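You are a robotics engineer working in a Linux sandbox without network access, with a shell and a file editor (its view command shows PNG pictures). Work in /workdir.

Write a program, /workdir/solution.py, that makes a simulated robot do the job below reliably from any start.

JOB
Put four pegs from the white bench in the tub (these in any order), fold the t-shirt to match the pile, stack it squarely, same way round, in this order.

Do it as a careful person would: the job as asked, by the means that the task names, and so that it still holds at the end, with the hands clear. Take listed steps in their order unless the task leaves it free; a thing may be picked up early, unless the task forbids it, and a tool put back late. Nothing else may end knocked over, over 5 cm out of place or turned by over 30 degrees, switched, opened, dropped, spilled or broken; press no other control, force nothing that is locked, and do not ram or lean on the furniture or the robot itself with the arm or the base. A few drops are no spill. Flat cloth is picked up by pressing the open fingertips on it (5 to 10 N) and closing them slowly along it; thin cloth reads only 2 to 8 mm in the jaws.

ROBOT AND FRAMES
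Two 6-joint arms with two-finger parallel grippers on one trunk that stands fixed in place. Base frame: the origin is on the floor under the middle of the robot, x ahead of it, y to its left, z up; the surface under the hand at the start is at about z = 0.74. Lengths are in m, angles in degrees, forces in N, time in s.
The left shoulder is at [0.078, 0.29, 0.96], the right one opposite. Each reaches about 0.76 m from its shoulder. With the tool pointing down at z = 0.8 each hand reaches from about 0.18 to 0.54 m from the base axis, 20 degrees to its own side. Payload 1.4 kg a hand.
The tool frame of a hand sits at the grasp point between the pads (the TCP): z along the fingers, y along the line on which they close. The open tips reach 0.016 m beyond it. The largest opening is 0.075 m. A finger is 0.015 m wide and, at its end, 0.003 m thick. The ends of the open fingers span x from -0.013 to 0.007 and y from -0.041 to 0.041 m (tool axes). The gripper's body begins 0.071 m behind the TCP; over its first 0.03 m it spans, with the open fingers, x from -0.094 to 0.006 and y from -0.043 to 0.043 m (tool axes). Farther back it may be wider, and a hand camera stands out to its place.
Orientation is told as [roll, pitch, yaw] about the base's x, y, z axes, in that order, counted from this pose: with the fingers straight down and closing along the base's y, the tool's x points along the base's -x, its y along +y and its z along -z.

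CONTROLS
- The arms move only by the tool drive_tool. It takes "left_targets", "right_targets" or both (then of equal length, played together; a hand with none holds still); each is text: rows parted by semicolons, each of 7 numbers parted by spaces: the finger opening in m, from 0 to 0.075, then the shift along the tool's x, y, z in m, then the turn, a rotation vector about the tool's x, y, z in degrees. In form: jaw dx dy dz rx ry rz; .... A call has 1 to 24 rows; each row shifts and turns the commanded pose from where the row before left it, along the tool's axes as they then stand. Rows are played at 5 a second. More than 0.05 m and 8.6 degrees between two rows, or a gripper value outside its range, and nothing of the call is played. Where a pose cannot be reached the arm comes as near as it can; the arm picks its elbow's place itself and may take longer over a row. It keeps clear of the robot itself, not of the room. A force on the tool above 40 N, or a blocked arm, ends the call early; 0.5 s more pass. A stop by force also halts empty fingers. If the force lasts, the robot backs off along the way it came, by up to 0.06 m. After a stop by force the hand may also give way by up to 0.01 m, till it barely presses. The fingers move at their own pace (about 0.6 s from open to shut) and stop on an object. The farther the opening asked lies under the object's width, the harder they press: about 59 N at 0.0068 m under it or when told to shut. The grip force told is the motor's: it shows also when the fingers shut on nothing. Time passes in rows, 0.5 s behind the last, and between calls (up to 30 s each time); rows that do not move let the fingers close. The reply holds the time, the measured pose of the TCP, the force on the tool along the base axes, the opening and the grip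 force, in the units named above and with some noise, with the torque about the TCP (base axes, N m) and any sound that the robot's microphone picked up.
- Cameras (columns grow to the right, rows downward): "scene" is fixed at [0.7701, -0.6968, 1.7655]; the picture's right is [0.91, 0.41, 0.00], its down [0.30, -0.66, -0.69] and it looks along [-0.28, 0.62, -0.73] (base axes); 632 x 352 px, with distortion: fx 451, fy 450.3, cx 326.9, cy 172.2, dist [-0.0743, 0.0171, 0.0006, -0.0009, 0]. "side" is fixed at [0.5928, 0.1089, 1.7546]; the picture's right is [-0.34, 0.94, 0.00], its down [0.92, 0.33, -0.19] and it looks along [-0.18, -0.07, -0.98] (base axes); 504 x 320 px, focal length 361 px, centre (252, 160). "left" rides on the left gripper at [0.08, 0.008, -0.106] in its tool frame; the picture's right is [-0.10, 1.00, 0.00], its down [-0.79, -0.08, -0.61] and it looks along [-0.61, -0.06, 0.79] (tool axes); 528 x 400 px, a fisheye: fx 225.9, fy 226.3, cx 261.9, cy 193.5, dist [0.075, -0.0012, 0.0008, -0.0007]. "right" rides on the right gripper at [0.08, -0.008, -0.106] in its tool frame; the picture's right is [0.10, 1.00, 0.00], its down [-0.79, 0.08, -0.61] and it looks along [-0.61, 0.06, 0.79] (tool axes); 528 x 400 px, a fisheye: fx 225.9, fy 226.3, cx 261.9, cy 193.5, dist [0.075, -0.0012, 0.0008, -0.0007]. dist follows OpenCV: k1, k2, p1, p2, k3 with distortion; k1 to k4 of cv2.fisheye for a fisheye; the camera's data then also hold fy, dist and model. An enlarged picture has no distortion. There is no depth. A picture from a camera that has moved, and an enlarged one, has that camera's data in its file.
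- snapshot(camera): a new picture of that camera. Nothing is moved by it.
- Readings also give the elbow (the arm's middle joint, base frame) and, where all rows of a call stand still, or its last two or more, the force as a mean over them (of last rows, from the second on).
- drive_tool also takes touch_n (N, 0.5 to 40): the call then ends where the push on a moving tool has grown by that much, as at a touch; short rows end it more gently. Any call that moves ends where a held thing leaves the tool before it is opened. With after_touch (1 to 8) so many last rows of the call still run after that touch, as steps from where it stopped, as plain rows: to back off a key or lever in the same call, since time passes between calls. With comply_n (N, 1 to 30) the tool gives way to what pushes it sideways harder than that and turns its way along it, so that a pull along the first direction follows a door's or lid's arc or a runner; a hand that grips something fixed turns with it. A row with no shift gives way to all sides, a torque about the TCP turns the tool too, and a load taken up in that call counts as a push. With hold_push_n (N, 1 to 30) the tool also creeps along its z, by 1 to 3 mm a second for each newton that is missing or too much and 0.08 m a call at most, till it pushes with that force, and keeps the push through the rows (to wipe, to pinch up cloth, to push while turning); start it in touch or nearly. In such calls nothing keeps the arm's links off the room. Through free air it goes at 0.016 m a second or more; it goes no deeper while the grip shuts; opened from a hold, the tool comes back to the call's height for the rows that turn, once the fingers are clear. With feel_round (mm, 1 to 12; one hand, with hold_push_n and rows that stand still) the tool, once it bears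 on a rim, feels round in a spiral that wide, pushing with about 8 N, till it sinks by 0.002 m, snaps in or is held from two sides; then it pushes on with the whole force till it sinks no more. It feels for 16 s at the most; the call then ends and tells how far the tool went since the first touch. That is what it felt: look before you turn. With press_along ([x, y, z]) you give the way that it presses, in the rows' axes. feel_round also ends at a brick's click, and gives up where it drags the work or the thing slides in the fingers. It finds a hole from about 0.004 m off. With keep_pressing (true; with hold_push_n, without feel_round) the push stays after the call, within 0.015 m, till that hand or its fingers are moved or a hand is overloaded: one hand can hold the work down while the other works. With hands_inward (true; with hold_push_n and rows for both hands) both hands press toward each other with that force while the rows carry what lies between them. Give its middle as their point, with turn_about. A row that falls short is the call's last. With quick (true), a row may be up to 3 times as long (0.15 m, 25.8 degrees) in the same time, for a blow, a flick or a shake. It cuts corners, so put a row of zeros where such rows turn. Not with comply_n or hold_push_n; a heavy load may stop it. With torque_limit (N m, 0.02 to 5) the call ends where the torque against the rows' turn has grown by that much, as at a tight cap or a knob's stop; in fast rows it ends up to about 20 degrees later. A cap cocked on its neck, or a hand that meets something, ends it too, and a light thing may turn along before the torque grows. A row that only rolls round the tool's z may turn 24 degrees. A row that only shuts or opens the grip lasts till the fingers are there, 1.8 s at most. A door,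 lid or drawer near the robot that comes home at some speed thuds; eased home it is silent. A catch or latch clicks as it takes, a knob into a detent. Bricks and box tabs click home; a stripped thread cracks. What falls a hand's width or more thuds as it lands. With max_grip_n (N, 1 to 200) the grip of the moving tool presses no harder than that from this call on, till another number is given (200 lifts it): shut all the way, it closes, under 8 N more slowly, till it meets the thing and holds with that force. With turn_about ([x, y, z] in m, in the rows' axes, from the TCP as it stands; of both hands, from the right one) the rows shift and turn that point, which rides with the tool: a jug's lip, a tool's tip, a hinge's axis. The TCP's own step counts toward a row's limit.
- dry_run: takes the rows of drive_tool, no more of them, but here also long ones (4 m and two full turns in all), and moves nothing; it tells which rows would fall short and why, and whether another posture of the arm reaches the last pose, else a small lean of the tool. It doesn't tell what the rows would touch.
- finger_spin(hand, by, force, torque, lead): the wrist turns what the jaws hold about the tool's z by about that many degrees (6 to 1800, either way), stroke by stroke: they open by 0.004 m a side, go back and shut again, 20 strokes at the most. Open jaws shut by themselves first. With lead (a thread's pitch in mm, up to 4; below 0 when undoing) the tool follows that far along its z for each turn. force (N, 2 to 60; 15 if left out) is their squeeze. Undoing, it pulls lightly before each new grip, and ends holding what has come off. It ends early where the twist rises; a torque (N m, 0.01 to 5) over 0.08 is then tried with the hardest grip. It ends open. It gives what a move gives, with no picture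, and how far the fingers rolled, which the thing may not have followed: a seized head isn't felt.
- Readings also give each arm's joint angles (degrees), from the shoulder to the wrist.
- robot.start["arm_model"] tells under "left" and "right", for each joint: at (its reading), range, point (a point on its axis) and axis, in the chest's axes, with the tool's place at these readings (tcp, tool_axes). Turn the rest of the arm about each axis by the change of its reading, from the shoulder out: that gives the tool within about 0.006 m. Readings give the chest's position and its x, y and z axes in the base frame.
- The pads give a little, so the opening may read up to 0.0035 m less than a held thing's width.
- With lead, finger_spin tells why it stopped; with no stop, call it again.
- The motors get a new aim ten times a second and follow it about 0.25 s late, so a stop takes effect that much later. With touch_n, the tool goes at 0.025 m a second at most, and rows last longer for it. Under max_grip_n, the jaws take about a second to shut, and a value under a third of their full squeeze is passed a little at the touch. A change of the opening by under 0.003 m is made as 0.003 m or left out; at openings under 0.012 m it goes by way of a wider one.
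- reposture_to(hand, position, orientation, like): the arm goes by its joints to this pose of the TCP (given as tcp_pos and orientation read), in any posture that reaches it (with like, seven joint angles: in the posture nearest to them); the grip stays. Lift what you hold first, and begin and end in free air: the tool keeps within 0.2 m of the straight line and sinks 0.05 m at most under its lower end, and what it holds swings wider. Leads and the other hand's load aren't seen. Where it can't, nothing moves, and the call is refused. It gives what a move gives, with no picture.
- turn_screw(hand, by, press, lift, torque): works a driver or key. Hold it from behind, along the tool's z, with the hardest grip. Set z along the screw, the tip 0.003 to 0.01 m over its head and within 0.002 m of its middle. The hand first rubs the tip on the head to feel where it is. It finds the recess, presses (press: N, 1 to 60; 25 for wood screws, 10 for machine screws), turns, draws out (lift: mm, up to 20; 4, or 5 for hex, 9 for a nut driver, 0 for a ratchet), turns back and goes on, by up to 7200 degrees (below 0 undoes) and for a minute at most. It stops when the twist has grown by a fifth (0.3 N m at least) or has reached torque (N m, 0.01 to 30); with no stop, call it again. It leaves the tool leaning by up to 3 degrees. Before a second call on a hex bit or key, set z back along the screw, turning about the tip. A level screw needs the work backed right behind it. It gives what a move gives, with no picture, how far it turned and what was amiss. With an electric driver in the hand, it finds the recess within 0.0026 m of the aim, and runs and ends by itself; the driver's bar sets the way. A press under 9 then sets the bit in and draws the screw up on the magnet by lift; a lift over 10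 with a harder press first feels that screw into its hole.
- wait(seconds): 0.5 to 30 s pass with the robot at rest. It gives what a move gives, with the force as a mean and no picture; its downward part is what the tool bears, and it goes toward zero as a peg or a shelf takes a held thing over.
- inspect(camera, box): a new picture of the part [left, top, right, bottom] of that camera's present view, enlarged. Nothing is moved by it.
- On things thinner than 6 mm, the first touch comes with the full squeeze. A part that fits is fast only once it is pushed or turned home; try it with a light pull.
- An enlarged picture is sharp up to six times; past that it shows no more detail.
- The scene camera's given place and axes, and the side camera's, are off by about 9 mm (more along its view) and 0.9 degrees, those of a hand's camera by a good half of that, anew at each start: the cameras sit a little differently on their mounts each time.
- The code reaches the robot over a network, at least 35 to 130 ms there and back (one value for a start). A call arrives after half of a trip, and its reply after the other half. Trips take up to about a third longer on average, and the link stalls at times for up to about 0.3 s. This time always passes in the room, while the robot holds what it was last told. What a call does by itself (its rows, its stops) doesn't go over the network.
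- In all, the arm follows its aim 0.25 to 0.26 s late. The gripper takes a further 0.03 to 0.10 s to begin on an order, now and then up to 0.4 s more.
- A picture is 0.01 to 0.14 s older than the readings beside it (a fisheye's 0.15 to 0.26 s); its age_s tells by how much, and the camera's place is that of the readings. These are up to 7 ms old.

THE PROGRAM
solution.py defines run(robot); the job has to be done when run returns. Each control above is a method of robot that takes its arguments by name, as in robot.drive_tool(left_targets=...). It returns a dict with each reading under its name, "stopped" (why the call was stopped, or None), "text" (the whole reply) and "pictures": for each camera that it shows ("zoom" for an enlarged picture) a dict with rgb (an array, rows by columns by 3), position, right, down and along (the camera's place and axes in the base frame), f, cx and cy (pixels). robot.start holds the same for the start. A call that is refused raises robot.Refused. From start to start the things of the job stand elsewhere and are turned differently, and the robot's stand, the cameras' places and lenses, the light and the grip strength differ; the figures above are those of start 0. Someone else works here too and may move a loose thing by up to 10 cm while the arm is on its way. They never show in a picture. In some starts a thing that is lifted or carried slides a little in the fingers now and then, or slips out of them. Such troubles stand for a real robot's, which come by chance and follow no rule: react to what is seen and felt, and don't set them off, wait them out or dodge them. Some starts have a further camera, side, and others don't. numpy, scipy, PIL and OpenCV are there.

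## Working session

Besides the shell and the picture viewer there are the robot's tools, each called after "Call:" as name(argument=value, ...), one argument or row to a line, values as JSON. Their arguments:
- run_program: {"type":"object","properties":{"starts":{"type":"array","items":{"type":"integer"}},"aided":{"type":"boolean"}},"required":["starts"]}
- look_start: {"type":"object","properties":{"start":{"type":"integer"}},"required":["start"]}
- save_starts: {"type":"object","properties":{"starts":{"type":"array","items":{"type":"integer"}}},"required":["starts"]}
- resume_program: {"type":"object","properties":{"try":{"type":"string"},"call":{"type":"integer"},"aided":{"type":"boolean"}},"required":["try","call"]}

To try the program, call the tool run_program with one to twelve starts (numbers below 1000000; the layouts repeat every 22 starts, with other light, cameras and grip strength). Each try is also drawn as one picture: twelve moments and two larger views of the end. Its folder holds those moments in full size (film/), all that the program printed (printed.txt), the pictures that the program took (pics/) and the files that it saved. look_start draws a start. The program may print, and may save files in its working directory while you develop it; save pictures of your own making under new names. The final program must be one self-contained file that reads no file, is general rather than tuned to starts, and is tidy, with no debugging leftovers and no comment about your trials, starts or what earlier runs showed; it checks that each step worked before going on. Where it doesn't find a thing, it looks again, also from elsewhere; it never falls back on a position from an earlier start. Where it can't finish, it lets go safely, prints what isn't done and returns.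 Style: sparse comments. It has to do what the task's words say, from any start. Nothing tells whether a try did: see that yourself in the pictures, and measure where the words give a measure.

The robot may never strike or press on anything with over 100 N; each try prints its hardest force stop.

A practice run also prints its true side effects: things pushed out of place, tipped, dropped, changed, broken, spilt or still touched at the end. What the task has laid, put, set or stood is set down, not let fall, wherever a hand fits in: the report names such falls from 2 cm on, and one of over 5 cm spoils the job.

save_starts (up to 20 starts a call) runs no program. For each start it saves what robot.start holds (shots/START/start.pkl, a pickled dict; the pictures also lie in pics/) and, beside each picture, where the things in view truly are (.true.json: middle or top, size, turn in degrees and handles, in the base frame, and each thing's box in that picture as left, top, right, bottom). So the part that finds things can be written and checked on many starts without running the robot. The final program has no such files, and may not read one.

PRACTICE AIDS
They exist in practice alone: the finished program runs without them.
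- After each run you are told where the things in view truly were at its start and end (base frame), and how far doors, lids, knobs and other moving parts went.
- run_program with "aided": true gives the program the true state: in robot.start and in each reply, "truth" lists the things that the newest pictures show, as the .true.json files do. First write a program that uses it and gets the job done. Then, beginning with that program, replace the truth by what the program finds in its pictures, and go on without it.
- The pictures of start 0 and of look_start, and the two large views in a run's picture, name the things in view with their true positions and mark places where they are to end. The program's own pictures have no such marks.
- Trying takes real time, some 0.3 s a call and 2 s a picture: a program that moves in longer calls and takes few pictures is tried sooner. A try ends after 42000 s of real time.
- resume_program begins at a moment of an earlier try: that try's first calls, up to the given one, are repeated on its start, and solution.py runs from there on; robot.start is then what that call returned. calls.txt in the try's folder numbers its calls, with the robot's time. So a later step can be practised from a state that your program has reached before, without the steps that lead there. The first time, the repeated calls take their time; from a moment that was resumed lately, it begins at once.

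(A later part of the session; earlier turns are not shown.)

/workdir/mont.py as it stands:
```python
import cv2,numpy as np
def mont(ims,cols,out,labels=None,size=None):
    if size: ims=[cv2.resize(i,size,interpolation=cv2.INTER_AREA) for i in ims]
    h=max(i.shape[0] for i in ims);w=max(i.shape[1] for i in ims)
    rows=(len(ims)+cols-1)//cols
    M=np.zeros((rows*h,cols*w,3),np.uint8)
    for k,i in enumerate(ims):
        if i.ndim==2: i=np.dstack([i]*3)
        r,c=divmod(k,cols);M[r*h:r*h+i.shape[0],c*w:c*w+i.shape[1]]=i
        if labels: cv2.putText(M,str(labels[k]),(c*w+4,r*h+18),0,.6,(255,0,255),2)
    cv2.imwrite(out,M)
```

View /workdir/v/a.png

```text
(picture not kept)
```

```bash
cd /workdir; cp -r src old/src_016; cat src/c_body.py; sed -n 98,106p runs/016_start2/calls.txt | cut -c1-220
```

```text
# ---------------------------------------------------------------- motion

# How firmly a hand's yaw, lean and sideways tilt are held to the wish, per degree.
LOOSE = (0.004, 0.008, 0.008)
LEVEL = (0.03, 0.02, 0.6)
SQUARE = (0.1, 0.02, 0.3)
SUPPLE = (0.04, 0.025, 0.025)
STIFF = (0.2, 0.1, 0.1)
RIGID = (0.6, 0.6, 0.6)
PARK = np.array([26.0, -32, 66, 83, 70, 83])
TRUNK_HALF = np.array([0.125, 0.38])
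TRUNK_TOP = 0.884
TRUNK_MARGIN = np.repeat([0.016, 0.032], [11, 12])

# A place for the fingertips, with the yaw and slant wished there and the tie to the station before.
Station = namedtuple("Station", "tip yaw firm tie slant", defaults=(LOOSE, SUPPLE, (0, 0)))
Plan = namedtuple("Plan", "cost poses")
Row = namedtuple("Row", "pos axes jaw press", defaults=(0,))


def tool_axes(angles):
    yaw, lean, tilt = np.moveaxis(np.asarray(angles, float), -1, 0)
    return turn(UP * yaw[..., None]) @ turn(np.stack([tilt, -lean, 0 * yaw], -1)) @ DOWNWARD


def tip_of(pose):
    return pose[0] + TIP * pose[1][:, 2]


def yaw_of(pose):
    return heading(pose[1][:, 1]) - 90


def apart(a, b):
    """For each ball of a, its gap to the nearest ball of b."""
    p, q = a[..., :3], np.swapaxes(b[..., :3], -1, -2)
    squares = (p * p).sum(-1)[..., None] + (q * q).sum(-2)[..., None, :] - 2 * p @ q
    return (np.sqrt(np.maximum(squares, 0)) - b[..., None, :, 3]).min(-1) - a[..., 3]


def strain_of(slack, softness):
    """Grows smoothly as a limit is neared."""
    excess = (2 - slack) / softness
    return 0.6 * (np.log1p(np.exp(np.clip(excess, -12, 12))) + np.maximum(excess - 12, 0))


class Room:
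    """What the arms have to keep clear of: the bench, the wall on the left, and upright boxes."""

    def __init__(self):
        self.wall = 0.47
        self.boxes = {"trunk": (Frame((0, 0), 0), TRUNK_HALF, TRUNK_TOP - 0.046, TRUNK_TOP),
                      "post": (Frame((0, 0), 0), (0.04, 0.04), 0.9, 2.0)}

    def clearance(self, balls, caution):
        x, y, z, radius = np.moveaxis(balls, -1, 0)
        pressed_in = np.maximum(BENCH - (z - radius)[..., -2:].min(-1, keepdims=True), 0)
        gap = np.minimum(z + pressed_in - BENCH, self.wall - y)
        for name, (frame, half, low, high) in self.boxes.items():
            (c, s), dx, dy = frame.axes[0], x - frame.origin[0], y - frame.origin[1]
            off = np.array([abs(c * dx + s * dy) - half[0], abs(c * dy - s * dx) - half[1],
                            np.maximum(low - z, z - high)])
            margin = TRUNK_MARGIN + caution if name == "trunk" else 0
            gap = np.minimum(gap, np.sqrt((np.maximum(off, 0) ** 2).sum(0)) + np.minimum(off.max(0), 0) - margin)
        return gap - radius


class Body:
    """The two arms: where they truly are, and how they can get to other places."""

    def __init__(self, robot):
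        self.robot = robot
        self.now = robot.start
        self.room = Room()
        chest = np.array(self.now["chest position"], float)
        self.arm, self.model = ({h: Arm(h, self.now["arm_model"][h], chest) for h in HANDS} for _ in range(2))
        self.order = {h: self.reading(h) for h in HANDS}
        self.row = {h: Row(*self.pose(h), OPEN) for h in HANDS}
        self.aim = {h: self.joints(h) for h in HANDS}
        self.unsure, self.caution, self.urge = set(), 0.0, 0.0

    def reading(self, hand):
        angles = self.now[hand + "_orientation"]
        return (np.array(self.now[hand + "_tcp_pos"], float),
                Rotation.from_euler("xyz", angles, degrees=True).as_matrix() @ DOWNWARD)

    def joints(self, hand):
        return self.model[hand].solve(*self.reading(hand))[0]

    def pose(self, hand):
        return self.arm[hand].forward(self.joints(hand))

    def tip(self, hand):
        return tip_of(self.pose(hand))

    def width(self, hand):
        return self.now[hand + "_gripper_width"]

    def force(self, hand):
        return np.array(self.now[hand + "_contact_force"], float)

    def gaps(self, joints, jaws):
        """For each arm named, the room that its balls leave to the other arm and to the things around."""
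        balls = {h: self.arm[h].balls(joints[h] if h in joints else PARK, jaws[h]) for h in HANDS}
        return {h: (apart(balls[h], balls[OTHER[h]]), self.room.clearance(balls[h], self.caution)) for h in joints}

    def slack(self, hands, tips, angles, jaw):
        """How far these poses are from every limit; one unit is a degree or 2 mm."""
        axes = tool_axes(angles)
        solved = {h: self.arm[h].solve(tips[:, i] - TIP * axes[..., i, :, 2], axes[..., i, :, :])
                  for i, h in enumerate(hands)}
        parts = [room - 3 for _, room in solved.values()]
        for other, around in self.gaps({h: q for h, (q, _) in solved.items()}, dict.fromkeys(HANDS, jaw)).values():
            parts += [(other[..., :-4] - 0.016 - self.caution) * 500, (around[..., :-4] - 0.005) * 500]
        return np.concatenate(parts, -1)

    def first_guesses(self, hand, stations, flips):
        """Wished and trial angles of one hand, for each way round that it may be turned."""
        arm, tips = self.arm[hand], np.array([s.tip for s in stations])
        out, leans = arm.bearing(tips), np.arange(5.0, 110, 5)[:, None]
        for flip in flips:
            yaw = np.array([s.yaw for s in stations], float)
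            off = wrap((yaw - out).mean() + flip)
            yaw += off - (yaw - out).mean()
            if abs(off) < 125 or len(flips) == 1:
                start = out + np.clip(yaw - out, -100, 100)
                trial = np.dstack([start + 0 * leans, leans[..., None] * way(out - start)])
                axes = tool_axes(trial)
                room = arm.solve(tips - TIP * axes[..., 2], axes)[1].min(-1)
                slants = [Frame((0, 0), angle).local(s.slant) for angle, s in zip(yaw, stations)]
                yield np.c_[yaw, slants], trial[np.minimum(room, 7).argmax(0), np.arange(len(yaw))]

    def plan(self, paths, jaw=0.05, flips=(0, 180)):
        """Poses through the stations of each hand, the other being parked; None if there are none."""
        hands = list(paths)
        tips, firm, tie = (np.stack([[s[k] for s in paths[h]] for h in hands], 1).astype(float) for k in (0, 2, 3))
        if max(norm(tips[:, i, :2] - self.arm[h].base).max() for i, h in enumerate(hands)) > 0.76:
            return None
        guesses = list(itertools.product(*(self.first_guesses(h, paths[h], flips) for h in hands)))
        count, size = len(tips), 3 * len(hands)
        wish, x = np.array(guesses).transpose(2, 0, 3, 1, 4).reshape(2, -1, count * size)
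        steps = tie.reshape(-1, 1)[size:] * (np.eye(count * size)[size:] - np.eye(count * size)[:-size])
        spring = np.diag(firm.ravel() ** 2) + steps.T @ steps
        nudges = np.vstack([np.zeros(size), 0.1 * np.eye(size)]).reshape(-1, 1, 1, len(hands), 3)
        best, lowest = None, np.full(len(x), np.inf)
        for stride in np.geomspace(22, 1.5, 20):
            slack = self.slack(hands, tips, x.reshape(-1, count, len(hands), 3) + nudges, jaw)
            strain = strain_of(slack, max(stride / 4, 1))
            pull = (x - wish) @ spring
            cost = (pull * (x - wish)).sum(1) + (strain_of(slack[0], 1) ** 2).sum((1, 2))
            for k in np.flatnonzero(slack[0].min((1, 2)) > -0.5):
                if best is None or cost[k] < best[0]:
                    best = cost[k], x[k].copy()
            slope = (strain[1:] - strain[0]).transpose(1, 2, 0, 3) / 0.1
            matrix = np.tile(spring + 2e-4 * np.eye(count * size), (len(x), 1, 1))
            for k in range(count):
                part = slice(k * size, (k + 1) * size)
                matrix[:, part, part] += slope[:, k] @ np.swapaxes(slope[:, k], 1, 2)
            step = np.linalg.solve(matrix, (pull + apply(slope, strain[0]).reshape(len(x), -1))[..., None])[..., 0]
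            x = x - step * np.minimum(1, stride / (abs(step).max(1, keepdims=True) + 1e-9))
            lowest = np.minimum(lowest, cost)
            going = (abs(step).max(1) > 0.7) & ((stride > 10) | (lowest < 3 * (best[0] if best else 100) + 5))
            x, wish, lowest = x[going], wish[going], lowest[going]
            if not len(x):
                break
        if best is None or best[0] > 150:
            return None
        axes = tool_axes(best[1].reshape(count, -1, 3))
        return Plan(best[0], {h: list(zip(tips[:, i] - TIP * axes[:, i, :, 2], axes[:, i]))
                              for i, h in enumerate(hands)})

    def drive(self, rows, **options):
        """One call with rows for one hand or both; tells whether all of them ran."""
        for hand, path in rows.items():
            arm, text = self.arm[hand], []
            aims = arm.solve(np.array([row.pos for row in path]), np.array([row.axes for row in path]))[0]
            leads = [row.press * arm.pressing(q) if row.press else 0 * q for row, q in zip(path, aims)]
            for pos, axes, row in zip(*self.model[hand].forward(aims + leads), path):
                last_pos, last_axes = self.order[hand]
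                shift, spin = last_axes.T @ (pos - last_pos), turn_of(last_axes.T @ axes)
                if norm(shift) > 0.0499 or norm(spin) > 8.55:
                    options["quick"] = True
                self.order[hand] = pos, axes
                text.append(" ".join("%.5f" % v for v in (row.jaw, *shift, *spin)))
            self.row[hand], self.aim[hand] = path[-1], aims[-1]
            options[hand + "_targets"] = "; ".join(text)
        self.now = self.robot.drive_tool(**options)
        short = "out of reach" in self.now["text"]
        if short:
            self.unsure |= set(rows)
            self.caution = min(self.caution + 0.003 * ("would meet" in self.now["text"]), 0.009)
        if self.now["stopped"] or short and any(self.strayed(h) for h in rows):
            for hand in rows:
                self.stand(hand, self.reading(hand))
            return False
        return True

    def stand(self, hand, pose):
        self.order[hand], self.aim[hand] = pose, self.model[hand].solve(*pose)[0]
        self.row[hand] = self.row[hand]._replace(press=0)

    def strayed(self, hand):
        row, (pos, axes) = self.row[hand], self.pose(hand)
        return norm(row.pos - pos) > 0.025 or norm(turn_of(row.axes.T @ axes)) > 8

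    def park(self):
        """Takes both hands up and back, where they hide nothing and see the whole bench."""
        for _ in range(3):
            with contextlib.suppress(Failure):
                if Move(self).park().attempt():
                    break
        else:
            self.unsure = set(HANDS)
        for hand in sorted(self.unsure):
            pos, axes = self.model[hand].forward(PARK)
            angles = Rotation.from_matrix(axes @ DOWNWARD).as_euler("xyz", degrees=True)
            self.now = self.robot.reposture_to(hand=hand, position=pos.tolist(), orientation=angles.tolist(),
                                               like=np.insert(PARK, 2, 0).tolist())
            self.stand(hand, self.reading(hand) if self.now["stopped"] else (pos, axes))
            self.unsure.remove(hand)


class Move:
    """Collects the rows of a movement of one hand or both, and plays them."""

    def __init__(self, body):
        self.body = body
        self.rows = {h: [Row(*body.arm[h].forward(body.aim[h]), *body.row[h][2:])] for h in HANDS}
        self.moving = set()

    def last(self, hand):
        return self.rows[hand][-1]

    def add(self, rows):
        self.moving |= set(rows)
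        count = max(map(len, rows.values()), default=0)
        for hand in HANDS:
            self.rows[hand] += rows.get(hand, [self.last(hand)] * count)
        return self

    def follow(self, paths, speed=0.25, jaw=None):
        """Straight lines through the poses of each hand, kept in step; the fingers go to an opening meanwhile."""
        first = {h: self.last(h) for h in paths}
        pos, axes = ({h: np.array([p[k] for p in [first[h], *path]]) for h, path in paths.items()} for k in (0, 1))
        spins = {h: turn_of(np.swapaxes(a[:-1], 1, 2) @ a[1:]) for h, a in axes.items()}
        opening = {h: 0 if jaw is None else jaw - first[h].jaw for h in paths}
        effort = np.max([np.maximum(np.maximum(norm(np.diff(pos[h], axis=0)), abs(opening[h]) / 2) * 5 / speed,
                                    norm(spins[h]) / min(8 + 40 * speed, 24)) for h in paths], 0)
        done = np.r_[0, np.cumsum(effort + 1e-9)]
        shares = np.linspace(0, 1, max(int(done[-1] + 0.97), 1) + 1)[1:]
        marks = np.interp(shares * done[-1], done, np.arange(len(done)))
        legs = np.minimum(marks.astype(int), len(effort) - 1)
        return self.add({h: [Row(pos[h][k] + part * (pos[h][k + 1] - pos[h][k]), axes[h][k] @ turn(part * spins[h][k]),
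                                 first[h].jaw + share * opening[h], first[h].press)
                             for k, part, share in zip(legs, marks - legs, shares)] for h in paths})

    def take(self, plan, first, last=None, speed=0.25, jaw=None):
        """Follows a plan from one of its stations to another."""
        last = first if last is None else last
        return self.follow({h: p[first:last + 1 or None] for h, p in plan.poses.items()}, speed, jaw)

    def grip(self, hands, jaw, rows=1):
        """Works the fingers over so many rows; the slight jiggle keeps these rows short."""
        shares = np.linspace(0, 1, rows + 1)[1:]
        return self.add({h: [Row(pos + UP * 2e-4 * (k % 2 - 0.5), axes, was + (jaw - was) * share, press)
                             for k, share in enumerate(shares)] for h in hands for pos, axes, was, press in [self.last(h)]})

    def press(self, hands, force, rows=1):
        """Changes the force with which the fingertips bear on what is under them."""
        return self.add({h: [self.last(h)._replace(press=press) for press in np.linspace(self.last(h).press, force, rows + 1)[1:]]
                         for h in hands})

    def pause(self, rows):
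        return self.add({h: [self.last(h)] * rows for h in self.moving})

    def swing(self, goals, jaws=()):
        """Takes the hands by their joints to these joint angles, bending round what is in the way."""
        body, share = self.body, np.linspace(0, 1, 21)[:, None]
        first = {h: body.arm[h].solve(*self.last(h)[:2])[0] for h in HANDS}
        jaws = {h: jaws[h] if h in jaws else self.last(h).jaw for h in HANDS}
        goals = {h: q for h, q in goals.items() if abs(q - first[h]).max() > 0.3 or jaws[h] != self.last(h).jaw}
        if not goals:
            return self
        dice, best = np.random.default_rng(0), (-np.inf, None)
        for sizes in (np.zeros(5), np.linspace(4, 20, 25), np.linspace(15, 45, 50)):
            ways, stagger = dict(first), np.resize([0, 0.25, -0.25, 0.5, -0.5], (len(sizes), 1, 1)) * (len(goals) - 1)
            for h, goal in goals.items():
                done = np.clip((share - np.maximum(SIGN[h] * stagger, 0)) / (1 - abs(stagger)), 0, 1)
                bulge = dice.normal([-0.2, -0.5, 0, -0.2, 0, 0], [0.6, 0.4, 0.6, 0.6, 0.4, 0.4], (len(sizes), 1, 6))
                ways[h] = first[h] + (goal - first[h]) * done + bulge * sizes[:, None, None] * np.sin(np.pi * done)
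                ways[h] = np.clip(ways[h], body.arm[h].range[:, 0] + [1, 1, 8, 1, 1, 1], body.arm[h].range[:, 1] - 1)
            gaps = body.gaps(ways, jaws)
            ahead = [body.arm[h].outreach(ways[h])[..., None] - 0.03 for h in goals]
            gaps = np.concatenate([gap for h in goals for gap in gaps[h]] + ahead, -1)
            grown = 0.1 * np.maximum(share - abs(stagger), 0)
            need = np.minimum(np.minimum(gaps[:, :1] + grown, gaps[:, -1:] + grown[:, ::-1]), 0.035)
            spare = np.minimum((gaps - need).min((1, 2)) + 0.012, 0)
            if spare.max() > best[0]:
                best = spare.max(), {h: ways[h][spare.argmax()] for h in goals}
            if best[0] >= 0:
                break
        if sizes[0] > 10: log("swing", best[0])  #DEV
        if best[0] < -0.02:
            raise Failure("there is no clear way for the arm")
        effort = 1e-9
        for h, q in best[1].items():
            pos, axes = body.arm[h].forward(q)
            spins = turn_of(np.swapaxes(axes[:-1], 1, 2) @ axes[1:])
            effort = np.maximum(effort, np.max([norm(np.diff(pos, axis=0)) / 0.12, norm(spins) / 22,
                                                abs(np.diff(q, axis=0)).max(1) / 20], 0))
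        done = np.r_[0, np.cumsum(effort)]
        pace = np.r_[0.6, np.ones(max(int(np.ceil(done[-1] - 1.5)), 0)), 0.65, 0.25]
        marks = np.cumsum(pace) * done[-1] / pace.sum()
        return self.add({h: [Row(*pose, jaws[h]) for pose in zip(*body.arm[h].forward(
            np.array([np.interp(marks, done, column) for column in q.T]).T))] for h, q in best[1].items()})

    def begin(self, plan, jaw=None, station=0):
        """Swings to a station of a plan, and parks the hand that has no part in it."""
        return self.swing({h: self.body.arm[h].solve(*plan.poses[h][station])[0] if h in plan.poses else PARK
                           for h in HANDS}, {h: jaw for h in plan.poses if jaw is not None})

    def park(self):
        return self.swing(dict.fromkeys(HANDS, PARK), {h: 0.015 for h in HANDS if self.last(h).jaw}).pause(1)

    def attempt(self, **options):
        count = len(self.rows["left"]) - 1
        return not count or all(self.body.drive({h: [self.rows[h][k] for k in part] for h in self.moving}, **options)
                                for part in np.array_split(np.arange(1, count + 1), -(-count // 24)))

    def play(self, **options):
        if not self.attempt(**options):
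            raise Failure("a movement was stopped (%s)" % (self.body.now["stopped"] or "out of reach"))
98 135.1 s drive_tool
99 137.1 s drive_tool
100 140.5 s drive_tool
101 140.5 s snapshot
102 140.6 s snapshot
103 140.7 s snapshot
104 140.8 s snapshot
105 141.1 s snapshot
106 141.2 s snapshot
```

```bash
cd /workdir; sed -n '1,/^class Sight/p' src/d_see.py; cat sim/lab.py | head -n 70
```

```text
# ---------------------------------------------------------------- seeing

COLOURS = {
    "cloth": lambda r, g, b: (g > 1.3 * r + 0.015) & (b > 1.2 * r) & (g > 0.78 * b),
    "red": lambda r, g, b: (r > 1.55 * g + 0.03) & (r > 1.5 * b) & (g - b < 0.33 * (r - g)),
    "yellow": lambda r, g, b: (b < 0.58 * g - 0.012) & (g > 0.62 * r) & (r > 0.95 * g),
    "ochre": lambda r, g, b: (b < 0.8 * g - 0.012) & (r > 0.92 * g) & (r < 1.3 * g) & (g > 0.35),
    "floor": lambda r, g, b: (r > 1.2 * g + 0.01) & (g > 1.12 * b),
    "white": lambda r, g, b: (g > 0.4) & (r < 1.2 * g) & (g < 1.15 * r) & (g < 1.3 * b) & (b < 1.2 * g),
}
MARK_HEIGHT = {"peg": BENCH + 0.008, "tub": BENCH + 0.028, "print": BENCH + 0.04}

Mark = namedtuple("Mark", "kind frame ray")
Outline = namedtuple("Outline", "points normals")
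Match = namedtuple("Match", "score frame found")


class Grid:
    """A metric raster over a part of the bench."""

    def __init__(self, low, high, step):
        self.low, self.step = np.array(low, float), step
        self.xy = np.dstack(np.meshgrid(*(np.arange(a, b, step) for a, b in zip(low, high)), indexing="ij"))

    def sample(self, image, points):
        cells = np.moveaxis((np.asarray(points) - self.low) / self.step, -1, 0)
        return ndimage.map_coordinates(image.astype(np.float32), cells.reshape(2, -1), order=1).reshape(cells.shape[1:])

    def within(self, frame, half):
        return (abs(frame.local(self.xy)) < half).all(-1)

    def blobs(self, mask, least):
        """The connected parts of a mask that have at least this area, the largest first."""
        _, labels, stats, _ = cv2.connectedComponentsWithStats(mask.astype(np.uint8))
        areas = stats[:, cv2.CC_STAT_AREA] * self.step ** 2
        return [labels == k for k in np.argsort(-areas) if k and areas[k] >= least]

    def outline(self, mask):
        rings = cv2.findContours(mask.astype(np.uint8), cv2.RETR_EXTERNAL, cv2.CHAIN_APPROX_NONE)[0]
        ring = self.low + max(rings, key=len)[:, 0, ::-1] * self.step
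        points, normals = outline_of(ndimage.gaussian_filter1d(ring, 1, axis=0, mode="wrap"))
        return Outline(points + normals * self.step / 2, normals)


def morph(mask, operation, cells):
    disc = cv2.getStructuringElement(cv2.MORPH_ELLIPSE, (2 * cells + 1,) * 2)
    return cv2.morphologyEx(mask.astype(np.uint8), operation, disc) > 0


def filled(mask, convex=False):
    solid = np.zeros(mask.shape, np.uint8)
    for ring in cv2.findContours(mask.astype(np.uint8), cv2.RETR_EXTERNAL, cv2.CHAIN_APPROX_SIMPLE)[0]:
        cv2.fillPoly(solid, [cv2.convexHull(ring) if convex else ring], 1)
    return solid > 0


def box_of(points):
    """The least rectangle round the points: a frame along its length, and its size."""
    centre, size, angle = cv2.minAreaRect(np.float32(points))
    return Frame(centre, angle + 90 * (size[0] < size[1])), np.sort(size)[::-1]


def corners_of(half):
    return np.array([[1, 1], [-1, 1], [-1, -1], [1, -1]]) * half


def outline_of(polygon):
    """Points a centimetre apart along a closed line, anticlockwise, with outward normals."""
    ring = np.vstack([polygon, polygon[:1]])
    if cv2.contourArea(np.float32(ring), True) < 0:
        ring = ring[::-1]
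    along = np.r_[0, np.cumsum(norm(np.diff(ring, axis=0)))]
    marks = np.linspace(0, along[-1], max(int(along[-1] / 0.01), 4), endpoint=False)
    points = np.c_[np.interp(marks, along, ring[:, 0]), np.interp(marks, along, ring[:, 1])]
    return Outline(points, way(heading(np.roll(points, -1, 0) - np.roll(points, 1, 0)) - 90))


def settle(outline, shape, frame):
    """Slides a shape onto those stretches of an outline that nearly agree with it."""
    tree = cKDTree(np.c_[shape.points, 0.02 * shape.normals])
    for reach in (0.03, 0.022, 0.016, 0.014, 0.014):
        points = frame.local(outline.points)
        gap, near = tree.query(np.c_[points, 0.02 * outline.normals @ frame.axes.T])
        normals, weight = shape.normals[near], np.maximum(1 - (gap / reach) ** 2, 0)
        slope = np.c_[normals, points[:, 0] * normals[:, 1] - points[:, 1] * normals[:, 0]] * weight[:, None]
        miss = ((points - shape.points[near]) * normals).sum(1)
        step = np.linalg.solve(slope.T @ slope + np.diag([0.3, 0.3, 0.01]), slope.T @ (miss * weight))
        frame = Frame(frame.world(step[:2]), frame.yaw + np.degrees(step[2]))
    ring = np.float32(shape.points)
    beyond = sum(cv2.pointPolygonTest(ring, point, True) < -0.018 for point in points.tolist())
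    seen = cKDTree(np.c_[points, 0.02 * outline.normals @ frame.axes.T]).query(tree.data)[0] < 0.017
    return Match(0.01 * (np.maximum(1 - (gap / 0.02) ** 2, 0).sum() - 0.5 * beyond), frame, seen)


def matches(outline, shape, count=8):
    """The best ways to lay a shape on an outline, by letting edges of like direction vote."""
    centre, middle = outline.points.mean(0), shape.points.mean(0)
    turns = np.round((heading(outline.normals)[:, None] - heading(shape.normals)) / 4).astype(int)
    turns = (turns[..., None] + np.arange(-2, 3)) % 90
    turned = np.array([Frame((0, 0), 4 * k).world(shape.points - middle) for k in range(90)])
    cells = (outline.points - centre)[:, None, None] - turned[turns, np.arange(len(shape.points))[:, None]]
    cells = np.round(cells / 0.01).astype(int) + 32
    keep = ((cells >= 0) & (cells < 64)).all(-1)
    votes = np.bincount((turns * 4096 + cells[..., 0] * 64 + cells[..., 1])[keep], minlength=90 * 4096)
    votes = cv2.blur(votes.reshape(-1, 64).astype(np.float32), (3, 3)).reshape(90, 64, 64)
    found = []
    for _ in range(count):
        k, i, j = np.unravel_index(votes.argmax(), votes.shape)
        votes[np.arange(k - 3, k + 4) % 90, max(i - 5, 0):i + 6, max(j - 5, 0):j + 6] = 0
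        guess = Frame(centre + 0.01 * np.array([i - 32, j - 32]), 4 * k)
        found.append(settle(outline, shape, Frame(guess.world(-middle), guess.yaw)))
    return sorted(found, key=lambda match: -match.score)


class Sight(View):
from pol import *
from multiprocessing import Pool
cv2.setNumThreads(0)
def fly(r,course,speed,axes=None):
    for k,pair in enumerate(course):
        A=[r.cmd[h][1] for h in HANDS] if axes is None else axes[k]
        now=np.array([tip_of(r.cmd[h]) for h in HANDS]);r.move({h:(pair[i]-A[i][:,2]*TIP,A[i]) for i,h in enumerate(HANDS)},max(norm(pair-now).max()/speed,.1))
def take(r,pts,out,jaw=.042):
    pinch(r,{h:(pts[i]+.004*way(out[i]),wrap(out[i]-90-swivel(pts),180)+swivel(pts)) for i,h in enumerate(HANDS)},.008) if 0 else None
    tw=wrap(np.array(out)-90-swivel(pts),180);g=lambda z,j:{h:(at(pts[i]+j/2*way(out[i]),z),facing(tw[i]+swivel(pts)),j) for i,h in enumerate(HANDS)}
    r.move(g(.85,jaw),.3);r.move({},.5);r.move(g(.75,jaw),.3);r.move({},.5);r.move(g(.755,0),.8);return tw
def hang(r,pts,tw,heights,span,lane=.03,x=.42):
    go(r,at(pts,.84),.4,tw);go(r,abreast((pts.mean(0)+[x,lane])/2,1.04,span,swivel(pts)/2),.6,tw);go(r,abreast([x,lane],heights,span),.6,tw);r.move({},.8)
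def pic(r,res=.004,tilt=0): return r.c.picture(res,(.17,.85,-.36,.38),tilt)
def sheet(f,jobs,cols=10):
    R=Pool(2).map(f,jobs,1);F=sum(R,[]);mont([x[0] for x in F],cols,'/workdir/v/a.png',[x[1] for x in F])
```

```bash
cd /workdir; cat sim/go.py; sed -n '1,/^class Bot/p' sim/bot.py; sed -n '/^class/,$p' sim/cloth.py | cut -c1-260 | head -n 70
```

```text
# usage: go.py sid[:seed] ... [key=value]; runs solution.py on the stand-in, logs in tmp/w/<sid>_<seed>/
import shutil,time,traceback
from world import *
KW={a.split('=')[0]:eval(a.split('=')[1]) for a in sys.argv[1:] if '=' in a};SRC=open('/workdir/solution.py').read()
def one(a):
    sid,seed=(list(map(int,a.split(':')))+[0])[:2];d=f'/workdir/tmp/w/{sid}_{seed}';shutil.rmtree(d,ignore_errors=True);os.makedirs(d);os.chdir(d)
    kw=dict(KW);VV=kw.pop('V',[{}]);VV=dict(VV[seed%len(VV)]);kw.update(VV.pop('kw',{}));b=world(sid,seed,**kw);b.V=VV;b.depth=VV.get('depth');G={'BOT':b};exec(compile(SRC,'/workdir/solution.py','exec'),G);t0=Frame(b.tub.origin,b.tub.yaw);p0=b.pile.origin.copy();t=time.time()
    try: G['run'](b)
    except Exception: return a+' '+traceback.format_exc()[-700:]
    F=[l.split('FAIL')[1].strip()[:40] for l in open('log.txt') if 'FAIL' in l]
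    return f"{a} t={b.t:.0f}/{time.time()-t:.0f} pegs {sum((abs(b.tub.local(f.origin))<.05).all() for f in b.pegs)} tub {norm(b.tub.origin-t0.origin):.3f} {wrap(b.tub.yaw-t0.yaw):.0f} pile {norm(b.pile.origin-p0):.3f} {b.issues[:3]} {len(F)} {sorted(set(F))}"
if __name__=='__main__':
    from multiprocessing import Pool
    cv2.setNumThreads(0)
    for o in Pool(2).imap(one,[a for a in sys.argv[1:] if '=' not in a]): print(o,flush=True)
# stand-in robot: kinematic arms, local cloth, simple cameras
import sys,pickle,json,glob,os
sys.path[:0]=['/workdir','/workdir/sim']
for _f in('a_kin','b_cam'): exec(compile(open(f'/workdir/src/{_f}.py').read(),f'/workdir/src/{_f}.py','exec'))
from cloth import Cloth,fish
from mont import mont
PILETEX=np.zeros((250,220,3),np.uint8);PILETEX[:]=(48,120,118);fish(PILETEX,110,165,1.);cv2.ellipse(PILETEX,(110,0),(62,55),0,0,180,(30,85,85),3)
class Rig:
    """cloth + two floating grippers"""
    def __init__(s,near=.27,pile=((.48,-.58),0),seed=0,left=.55,byaw=0,fr=.5,**kw):
        s.fr=fr;s.c=Cloth(**kw);s.rng=np.random.default_rng(seed);s.near=near;s.pile=Frame(*pile);s.t=0;s.awake=1.;s.film=[];s.every=None;s.depth=None;s.tub=None;s.pegs=[];s.got={}
        s.bench=Frame(Frame((0,0),byaw).world([near+.42,left-.72]),byaw);s.setboxes()
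        s.cmd={h:[np.array([.3,SIGN[h]*.3,1.3]),DOWNWARD.copy(),OPEN] for h in HANDS};s.p={h:list(v) for h,v in s.cmd.items()};s.f={h:s.cmd[h][0].copy() for h in HANDS}
        s.pin={h:[] for h in HANDS};s.closing={h:False for h in HANDS};s.ten=np.zeros(3);s.geo=9;s.press={h:0 for h in HANDS}
    def setboxes(s): s.c.boxes([(at(s.bench.origin,.64),s.bench.yaw,[.42,.72,.1],s.fr),(at(s.pile.origin,.72),s.pile.yaw,[.122,.1075,.061],.6),([0,0,.87],0,[.125,.38,.03],.3)]+([(at(s.tub.origin,.72),s.tub.yaw,[.065,.055,.07],.3)] if s.tub else []))
    def layers(s,xy):
        X=s.c.X[:,:3].astype(float);T=s.c.T;a=X[T[:,0],:2];u=X[T[:,1],:2]-a;v=X[T[:,2],:2]-a;d=xy-a;den=u[:,0]*v[:,1]-u[:,1]*v[:,0]+1e-15
        p=(d[:,0]*v[:,1]-d[:,1]*v[:,0])/den;q=(u[:,0]*d[:,1]-u[:,1]*d[:,0])/den;B=np.c_[1-p-q,p,q]
        return sorted([(B[t]@X[T[t],2],t,B[t],(u[t],v[t],den[t])) for t in np.where(B.min(1)>=0)[0]],key=lambda l:-l[0])
    def floor(s,xy): return .781 if (abs(s.pile.local(xy))<[.1,.088]).all() else .74
    def grab(s,h):
        pos,ax,jaw=s.p[h];F=s.hf(h);z=(pos+ax[:,2]*TIP)[2]
        for f in s.pegs+[s.tub]:
            if f and((z<.756 and(abs(f.local(F.origin))<[.035,.015]).all()) if f is not s.tub else(z<.785 and abs((abs(f.local(F.origin))-[.065,.055]).max())<.018)):
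                s.got[h]=(f,F.local(f.origin),f.yaw-F.yaw,.0027 if f is s.tub else .014);return
        tips=[pos+ax[:,2]*TIP+ax[:,1]*k*jaw/2 for k in(-1,0,1)]
        L=[[l for l in s.layers(t[:2]) if l[0]>t[2]-.012] for t in tips];n=[len(l) for l in L]
        if max(n)==0: return
        if min(n[0],n[2])==0 and max(n[0],n[2])>0: k=0 if n[0] else 2;take=s.depth or 8
        else: k=1 if n[1] else 0;take=s.depth or s.rng.choice([2,2,3,4])
        for i,(z,t,b,(u,v,den)) in enumerate(L[k][:take]):
            d=ax[:2,0]*.006;p=(d[0]*v[1]-d[1]*v[0])/den;q=(u[0]*d[1]-u[1]*d[0])/den;db=np.array([-p-q,p,q])
            for e in((-1,1) if abs(db).max()<.45 else(0,)):
                w=b+e*db;x=w@s.c.X[s.c.T[t],:3];o=ax.T@(x-pos)-[0,(k-1)*jaw/2,0]
                s.pin[h].append(dict(v=s.c.T[t],w=w,o=o,k=k-1,i=i,end=np.array([e*.006,0,TIP-.002])+[0,(k-1)*-.003*i,-.003*(min(take,n[k])-1-i)*(k==1)]))
        if all(s.pin.values()):
            s.geo=min(max(norm(a['w']@s.c.U[a['v']]-b['w']@s.c.U[b['v']]),a['w']@s.c.geo[np.ix_(a['v'],b['v'])]@b['w']-.005) for a in s.pin['left'] for b in s.pin['right'])
    def hf(s,h): p,a,_=s.p[h];return Frame(p+a[:,2]*TIP,heading(a[:,1]))
    def rigid(s):
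        for h,(f,xy,yaw,w) in list(s.got.items()):
            R=[(g,f.local(g.origin),g.yaw-f.yaw) for g in s.pegs if f is s.tub and norm(g.origin-f.origin)<.055];F=s.hf(h);f.__init__(F.world(xy),F.yaw+yaw)
            for g,o,y in R: g.__init__(f.world(o),f.yaw+y)
            if s.cmd[h][2]>w+.004 and s.cmd[h][2]>s.p[h][2]: del s.got[h];s.setboxes()
        was=Frame(s.pile.origin,s.pile.yaw);lt=s.__dict__.setdefault('lt',{});C=[]
        for h in HANDS:
          for e in(-1,1):
            p,a,j=s.p[h];t=p+a[:,2]*TIP+a[:,1]*e*j/2;d=t[:2]-lt.get((h,e),t)[:2];lt[h,e]=t;L=s.pile.local(t);g=np.array([.125,.112])-abs(L)
            if s.pin[h] or t[2]>.795: continue
            for f in s.pegs:
                if h not in s.got and j<.008 and t[2]<.755 and(abs(f.local(t))<[.039,.01]).all(): f.origin=f.origin+d/2
            if g.min()>.02 and s.press[h]>2: s.pile.origin=s.pile.origin+d/2
            elif t[2]<.775 and -.005<g.min()<.02: C.append((t[:2],was.local(t[:2]-d)))
        for t,l in C*6:
            L=s.pile.local(t);g=np.array([.125,.112])-abs(L);k=g.argmin()
            if g[k]<=0: continue
            n=-np.eye(2)[k]*np.sign(L[k]);u=np.eye(2)[1-k];r=np.array([-L[1],L[0]])/.14;f=n*g[k]+u*np.clip((L-l)@u,-.8*g[k],.8*g[k]);f=f/(1+(unit(f)@r)**2)
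            s.pile=Frame(s.pile.world(f),s.pile.yaw+np.degrees(f@r/.14))
        if norm(was.origin-s.pile.origin)>0:
            s.setboxes()
            if(abs(was.local(s.c.X[:,:2]))<.14).all(1).mean()>.8: s.c.X[:,:2]=s.pile.world(was.local(s.c.X[:,:2]))
    def held(s,h): return np.mean([p['w']@s.c.U[p['v']] for p in s.pin[h][:2]],0) if s.pin[h] else None
    def tick(s):
        c=s.c;s.t+=.025;pos={}
        for h in HANDS:
            s.f[h]=s.f[h]+(s.cmd[h][0]-s.f[h])*.2;pos[h]=s.f[h].copy();ax=s.p[h][1]=s.p[h][1]@turn(turn_of(s.p[h][1].T@s.cmd[h][1])*.2)
            low=pos[h]+ax[:,2]*TIP;pen=s.floor(low)+.002-(low[2]-abs(ax[2,1])*s.p[h][2]/2-abs(ax[2,0])*.008);s.press[h]=max(pen,0)*500;pos[h][2]+=max(pen,0)
        d=pos['left']-pos['right'];T=max(norm(d)-s.geo,0)/(2/500+1/600) if all(s.pin.values()) else 0;s.ten=unit(d)*T
        for h in HANDS:
            s.p[h][0]=pos[h]-SIGN[h]*s.ten/500;j=s.p[h][2];g=s.cmd[h][2]
            if g<j-.002 and not s.closing[h] and not s.pin[h]: s.closing[h]=True;s.grab(h)
            if g>=j-1e-4: s.closing[h]=False
            if g>j+.002 and j>.012 and s.pin[h]: s.pin[h]=[];s.awake=1.5
            s.p[h][2]=j+np.clip(g-j,-.0015 if s.pin[h] else -.003,.003)
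        n=0;s.rigid()
        for h in HANDS:
            p,ax,j=s.p[h]
            for q in s.pin[h]:
                q['o']+=np.clip(q['end']-q['o'],-.0006,.0006);c.PV[n]=q['v'];c.PB[n,:3]=q['w'];c.PC[n]=q['w']@c.X[q['v']];c.PG[n,:3]=p+ax@(q['o']+[0,q['k']*j/2,0]);n+=1
        k=0
        for h in HANDS:
            p,ax,j=s.p[h]
            for a,b,r0,r1 in([[-.012,j/2,-.025],[-.04,j/2,-.07],.008,.03],[[-.012,-j/2,-.025],[-.04,-j/2,-.07],.008,.03],[[-.044,0,-.1],[-.044,0,-.17],.045,.04],[[.087,0,-.116],[0,0,-.118],.018,.01]):
                if norm(c.X[:,:3]-p-ax@a).min()<.09: c.CAP[k,:,:3]=[p+ax@a,ax@(np.array(b)-a),[r0,r1-r0,0]];k+=1
        if n: s.awake=1.5
        if s.awake>0: s.awake-=.025;c.m.set(npin=n,ncap=k);c.run(25)
        if s.every and int(s.t/s.every)!=int((s.t-.025)/s.every) and s.awake>0: s.snap()
    def snap(s,label=None,tilt=0,res=.004):
        box=(.13,.87,-.78,.42);im=s.c.picture(res,box,tilt);P=lambda p:(int((box[3]-p[1])/res),int((box[1]-p[0])/res))
        if not tilt:
            for f,hx,hy in[(s.pile,.122,.1075),(s.bench,.42,.72)]+([(s.tub,.065,.055)] if s.tub else []):
                cv2.polylines(im,[np.array([P(f.world([a*hx,b*hy])) for a,b in((1,1),(1,-1),(-1,-1),(-1,1))])],True,(60,60,200))
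            for h in HANDS:
                if s.p[h][0][2]<1.0 or s.pin[h]: cv2.circle(im,P(s.p[h][0]),3,(255,0,0) if h=='left' else(0,0,255),-1)
        s.film.append((im,label or '%.0f'%s.t))
    def show(s,out='/workdir/v/a.png',cols=6): mont([f[0] for f in s.film],cols,out,[f[1] for f in s.film])
    def move(s,goals,secs):
        a={h:list(s.cmd[h]) for h in goals};n=max(1,round(secs/.025));r={h:turn_of(a[h][1].T@g[1]) for h,g in goals.items()}
        for i in range(1,n+1):
            for h,g in goals.items(): s.cmd[h]=[a[h][0]+(g[0]-a[h][0])*i/n,a[h][1]@turn(r[h]*i/n),g[2] if len(g)>2 else a[h][2]]
            s.tick()
    def point(s,u,d):
        c=s.c;D=norm(c.U-[u,d]);k=np.argsort(D)[:6];A=np.c_[c.U[k]-[u,d],np.ones(6)];return np.linalg.lstsq(A,c.X[k,:3].astype(float),rcond=None)[0][2]
    def score(s,frame=None):
        L=(frame or s.pile).local(s.c.X[:,:2]);lo,hi=L.min(0),L.max(0);neck=s.point(0,.03);top=s.layers(s.point(0,.07)[:2])
        m=np.zeros((400,400),np.uint8)
        for t in s.c.T: cv2.fillConvexPoly(m,(L[t]*500+200).round().astype(np.int32),1)
        (cx,cy),(a,b),ang=cv2.minAreaRect(L.astype(np.float32));sw=abs(wrap(ang,180))>45
        return dict(edges=(np.r_[hi,-lo]-[.122,.1075]*2).round(3).tolist(),size=np.round([b,a] if sw else[a,b],3).tolist(),yaw=round(wrap(ang,90)),fill=round(float(m.sum()*4e-6/((a+.002)*(b+.002))),2),neck=(frame or s.pile).local(neck).round(3).tolist(),
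                    up=bool(top and s.c.front[top[0][1]] and s.c.U[s.c.T[top[0][1]],1].mean()<.12),z=np.percentile(s.c.X[:,2],[0,100]).round(3).tolist())
class Bot(Rig):
class Cloth:
    def __init__(s,c=.015,mu=.7,soft=.01,sp=.025,drag=1.5,damp=5.,alpha=.2):
        s.U,T,s.face,front=mesh(sp);U=s.U;N=s.N=len(U)
        T=np.array([np.roll(t,-t.argmin()) for t in T]);o=np.argsort(T[:,0],kind='stable');T=s.T=T[o];s.front=front[o]
        ed={}
        for t,f in zip(T,s.front):
            for k in range(3): ed.setdefault(tuple(sorted((t[k],t[k-1]))),[]).append((t[k-2],f))
        E=s.E=np.array(sorted(ed));H=[];K=[]
        area=lambda a,b,c:abs(np.linalg.det([U[b]-U[a],U[c]-U[a]]))/2
        cot=lambda a,b,c:(U[b]-U[a])@(U[c]-U[a])/(2*area(a,b,c))
        for(a,b),o in ed.items():
            for f in(0,1):
                w=[v for v,g in o if g==f]
                if len(w)==2:
                    p,q=w;k=np.array([cot(b,a,p)+cot(b,a,q),cot(a,b,p)+cot(a,b,q),-cot(a,b,p)-cot(b,a,p),-cot(a,b,q)-cot(b,a,q)])
                    H.append((a,b,p,q));K.append(k/np.sqrt(area(a,b,p)+area(a,b,q)))
        m=s.m=Mod();f,i=np.float32,np.int32;MC=200000;A=m.array
        for k in('X','P','V','G','B0','NRM'): setattr(s,k,A(k,N,f,1))
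        s.W=A('W',N,f);s.W[:]=1;A('T',T.shape,i)[:]=T;A('E',E.shape,i)[:]=E;A('NB',(N,400),i);A('NN',N,i)
        rng=np.random.default_rng(0);EO=E[rng.permutation(len(E))];A('EO',E.shape,i)[:]=EO;A('EL',len(E),f)[:]=np.linalg.norm(U[EO[:,0]]-U[EO[:,1]],axis=1)
        A('TS',N+1,i)[:]=np.searchsorted(T[:,0],np.arange(N+1));A('ES',N+1,i)[:]=np.searchsorted(E[:,0],np.arange(N+1))
        o=rng.permutation(len(H));A('H',(len(H),4),i)[:]=np.array(H)[o];A('HK',len(H),f,1)[:]=np.array(K)[o];A('LO',len(E),f,1);A('HI',len(E),f,1)
        A('C',(MC,4),i);A('NEXT',MC,i);A('A',MC,i);A('AN',MC,f,1);A('AW',MC,f,1);A('AI',MC,f);A('AT',MC,f)
        s.PV=A('PV',(64,3),i);s.PB=A('PB',64,f,1);s.PC=A('PC',64,f,1);s.PG=A('PG',64,f,1)
        s.CAP=A('CAP',(16,3),f,1);s.BOX=A('BOX',(8,5),f,1);s.TOUCH=A('TOUCH',8,i)
        s.RT=A('RT',(20000,3),i);s.RP=A('RP',20000,f,1);s.RA=A('RA',20000,f,1);s.ZB=A('ZB',700000,f);s.ID=A('ID',700000,i);s.AB=A('AB',700000,f,1)
        s.h=h=.001;av=sum(area(*t) for t in T)/N
        m.set(npin=0,i0=0,i1=0,i2=0,i3=0,nc=0,tick=0,fresh=-99,nstep=1,ncap=0,nbox=0,h=h,mu=float(mu),soft=float(soft),alpha=float(alpha),drag=float(drag),damp=float(damp),x=0.,fr=0.,nrt=0,rh=0,rw=0,bend=c**3*9.81/av*h*h,visc=2e-9)
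        R=.009
        m.compile(SRC,N=N,NT=len(T),NE=len(E),NH=len(H),MAXC=MC,TH=.0025,REACH=R,REACH2=R*R,MOVE2=.004**2,NEARV=.056,NEAR2=.056**2,CAPV=.13,ZERO=0.,
                  EX=(1.,0.,0.,0.),EY=(0.,1.,0.,0.),EZ=(0.,0.,1.,0.),EW=(0.,0.,0.,1.))
        D=np.linalg.norm(U[:,None]-U,axis=2);s.geo=dijkstra(np.where((D<.06)&(s.face[:,None]*s.face>=0),D,0))
    def boxes(s,L):
        for k,(c,yaw,half,mu) in enumerate(L):
            a=np.radians(yaw);s.BOX[k,:4,:3]=[c,[np.cos(a),np.sin(a),0],[-np.sin(a),np.cos(a),0],np.array(half)+.0012];s.BOX[k,4]=mu
        s.m.set(nbox=len(L))
    def place(s,X): s.X[:,:3]=X;s.V[:]=0;s.W[:]=1;s.m.set(fresh=-99,tick=0)
    def flat(s,xy,yaw,up=1,z=.746):
        a=np.radians(yaw);ax=np.array([np.cos(a),np.sin(a)]);side=np.array([ax[1],-ax[0]])*up
        s.place(np.c_[np.array(xy)+s.U[:,:1]*side+(.23-s.U[:,1:])*ax,z+.002*s.face*up])
    def normals(s):
        X=s.X[:,:3];n=np.cross(X[s.T[:,1]]-X[s.T[:,0]],X[s.T[:,2]]-X[s.T[:,0]])*np.where(s.front,1,-1)[:,None]
        N=np.stack([np.bincount(s.T.ravel(),np.repeat(n[:,k],3),s.N) for k in range(3)],1);return N/(np.linalg.norm(N,axis=1,keepdims=True)+1e-12)
    def run(s,n):
        s.NRM[:,:3]=s.normals();s.m.set(nstep=n);s.m.step()
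    def draw(s,pix,depth,attr,T,w,h):
        n=len(pix);s.RP[:n,:2]=pix;s.RP[:n,2]=depth;s.RA[:n]=attr;s.RT[:len(T)]=T;s.ZB[:w*h]=99;s.ID[:w*h]=-1;s.m.set(nrt=len(T),rw=int(w),rh=int(h));s.m.raster()
        return s.ZB[:w*h].reshape(h,w),s.ID[:w*h].reshape(h,w),s.AB[:w*h].reshape(h,w,4)
    def picture(s,res=.003,box=(.15,.85,-.75,.4),tilt=0):
        X=s.X[:,:3].astype(float);a=np.radians(tilt);xm=(box[0]+box[1])/2;x=xm+(X[:,0]-xm)*np.cos(a)+(X[:,2]-.74-.2*np.sin(a))*np.sin(a);dep=2-X[:,2]*np.cos(a)+X[:,0]*np.sin(a)
        Z,I,A=s.draw(np.c_[(box[3]-X[:,1])/res,(box[1]-x)/res],dep,np.c_[s.U,.45+.55*abs(s.normals()@[-.3,.35,.89]),X[:,2]],s.T,int((box[3]-box[2])/res),int((box[1]-box[0])/res))
        return np.where((I>=0)[...,None],s.colour(Z,I,A,.008/res),215).astype(np.uint8)[...,::-1].copy()
    def colour(s,Z,I,A,blur):
        tex=cv2.remap(TEX,(A[...,0]+.3)*1000,A[...,1]*1000+np.where(s.front[np.minimum(I,len(s.T)-1)],0,500).astype(np.float32),cv2.INTER_LINEAR)
        m=(I>=0).astype(np.float32);B=cv2.GaussianBlur(Z*m,(0,0),blur)/(cv2.GaussianBlur(m,(0,0),blur)+1e-6)
        return tex*(A[...,2]*np.clip(1-(Z-B)*70,.45,1))[...,None]
TEX=np.zeros((1000,600,3),np.uint8);TEX[:]=(48,120,118)
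def fish(im,cx,cy,k=1.):
    for dx,dy,col in((8,-38,(215,215,200)),(-8,0,(205,170,60)),(6,37,(215,215,200))):
        x,y=cx+dx*k,cy+dy*k;cv2.ellipse(im,(int(x-11*k),int(y)),(int(57*k),int(17*k)),0,0,360,col,-1)
        cv2.fillPoly(im,[(np.array([[38,0],[68,-17],[60,0],[68,17]])*k+[x,y]).astype(np.int32)],col)
fish(TEX,300,152);cv2.ellipse(TEX,(300,0),(62,55),0,0,180,(30,85,85),3)
```

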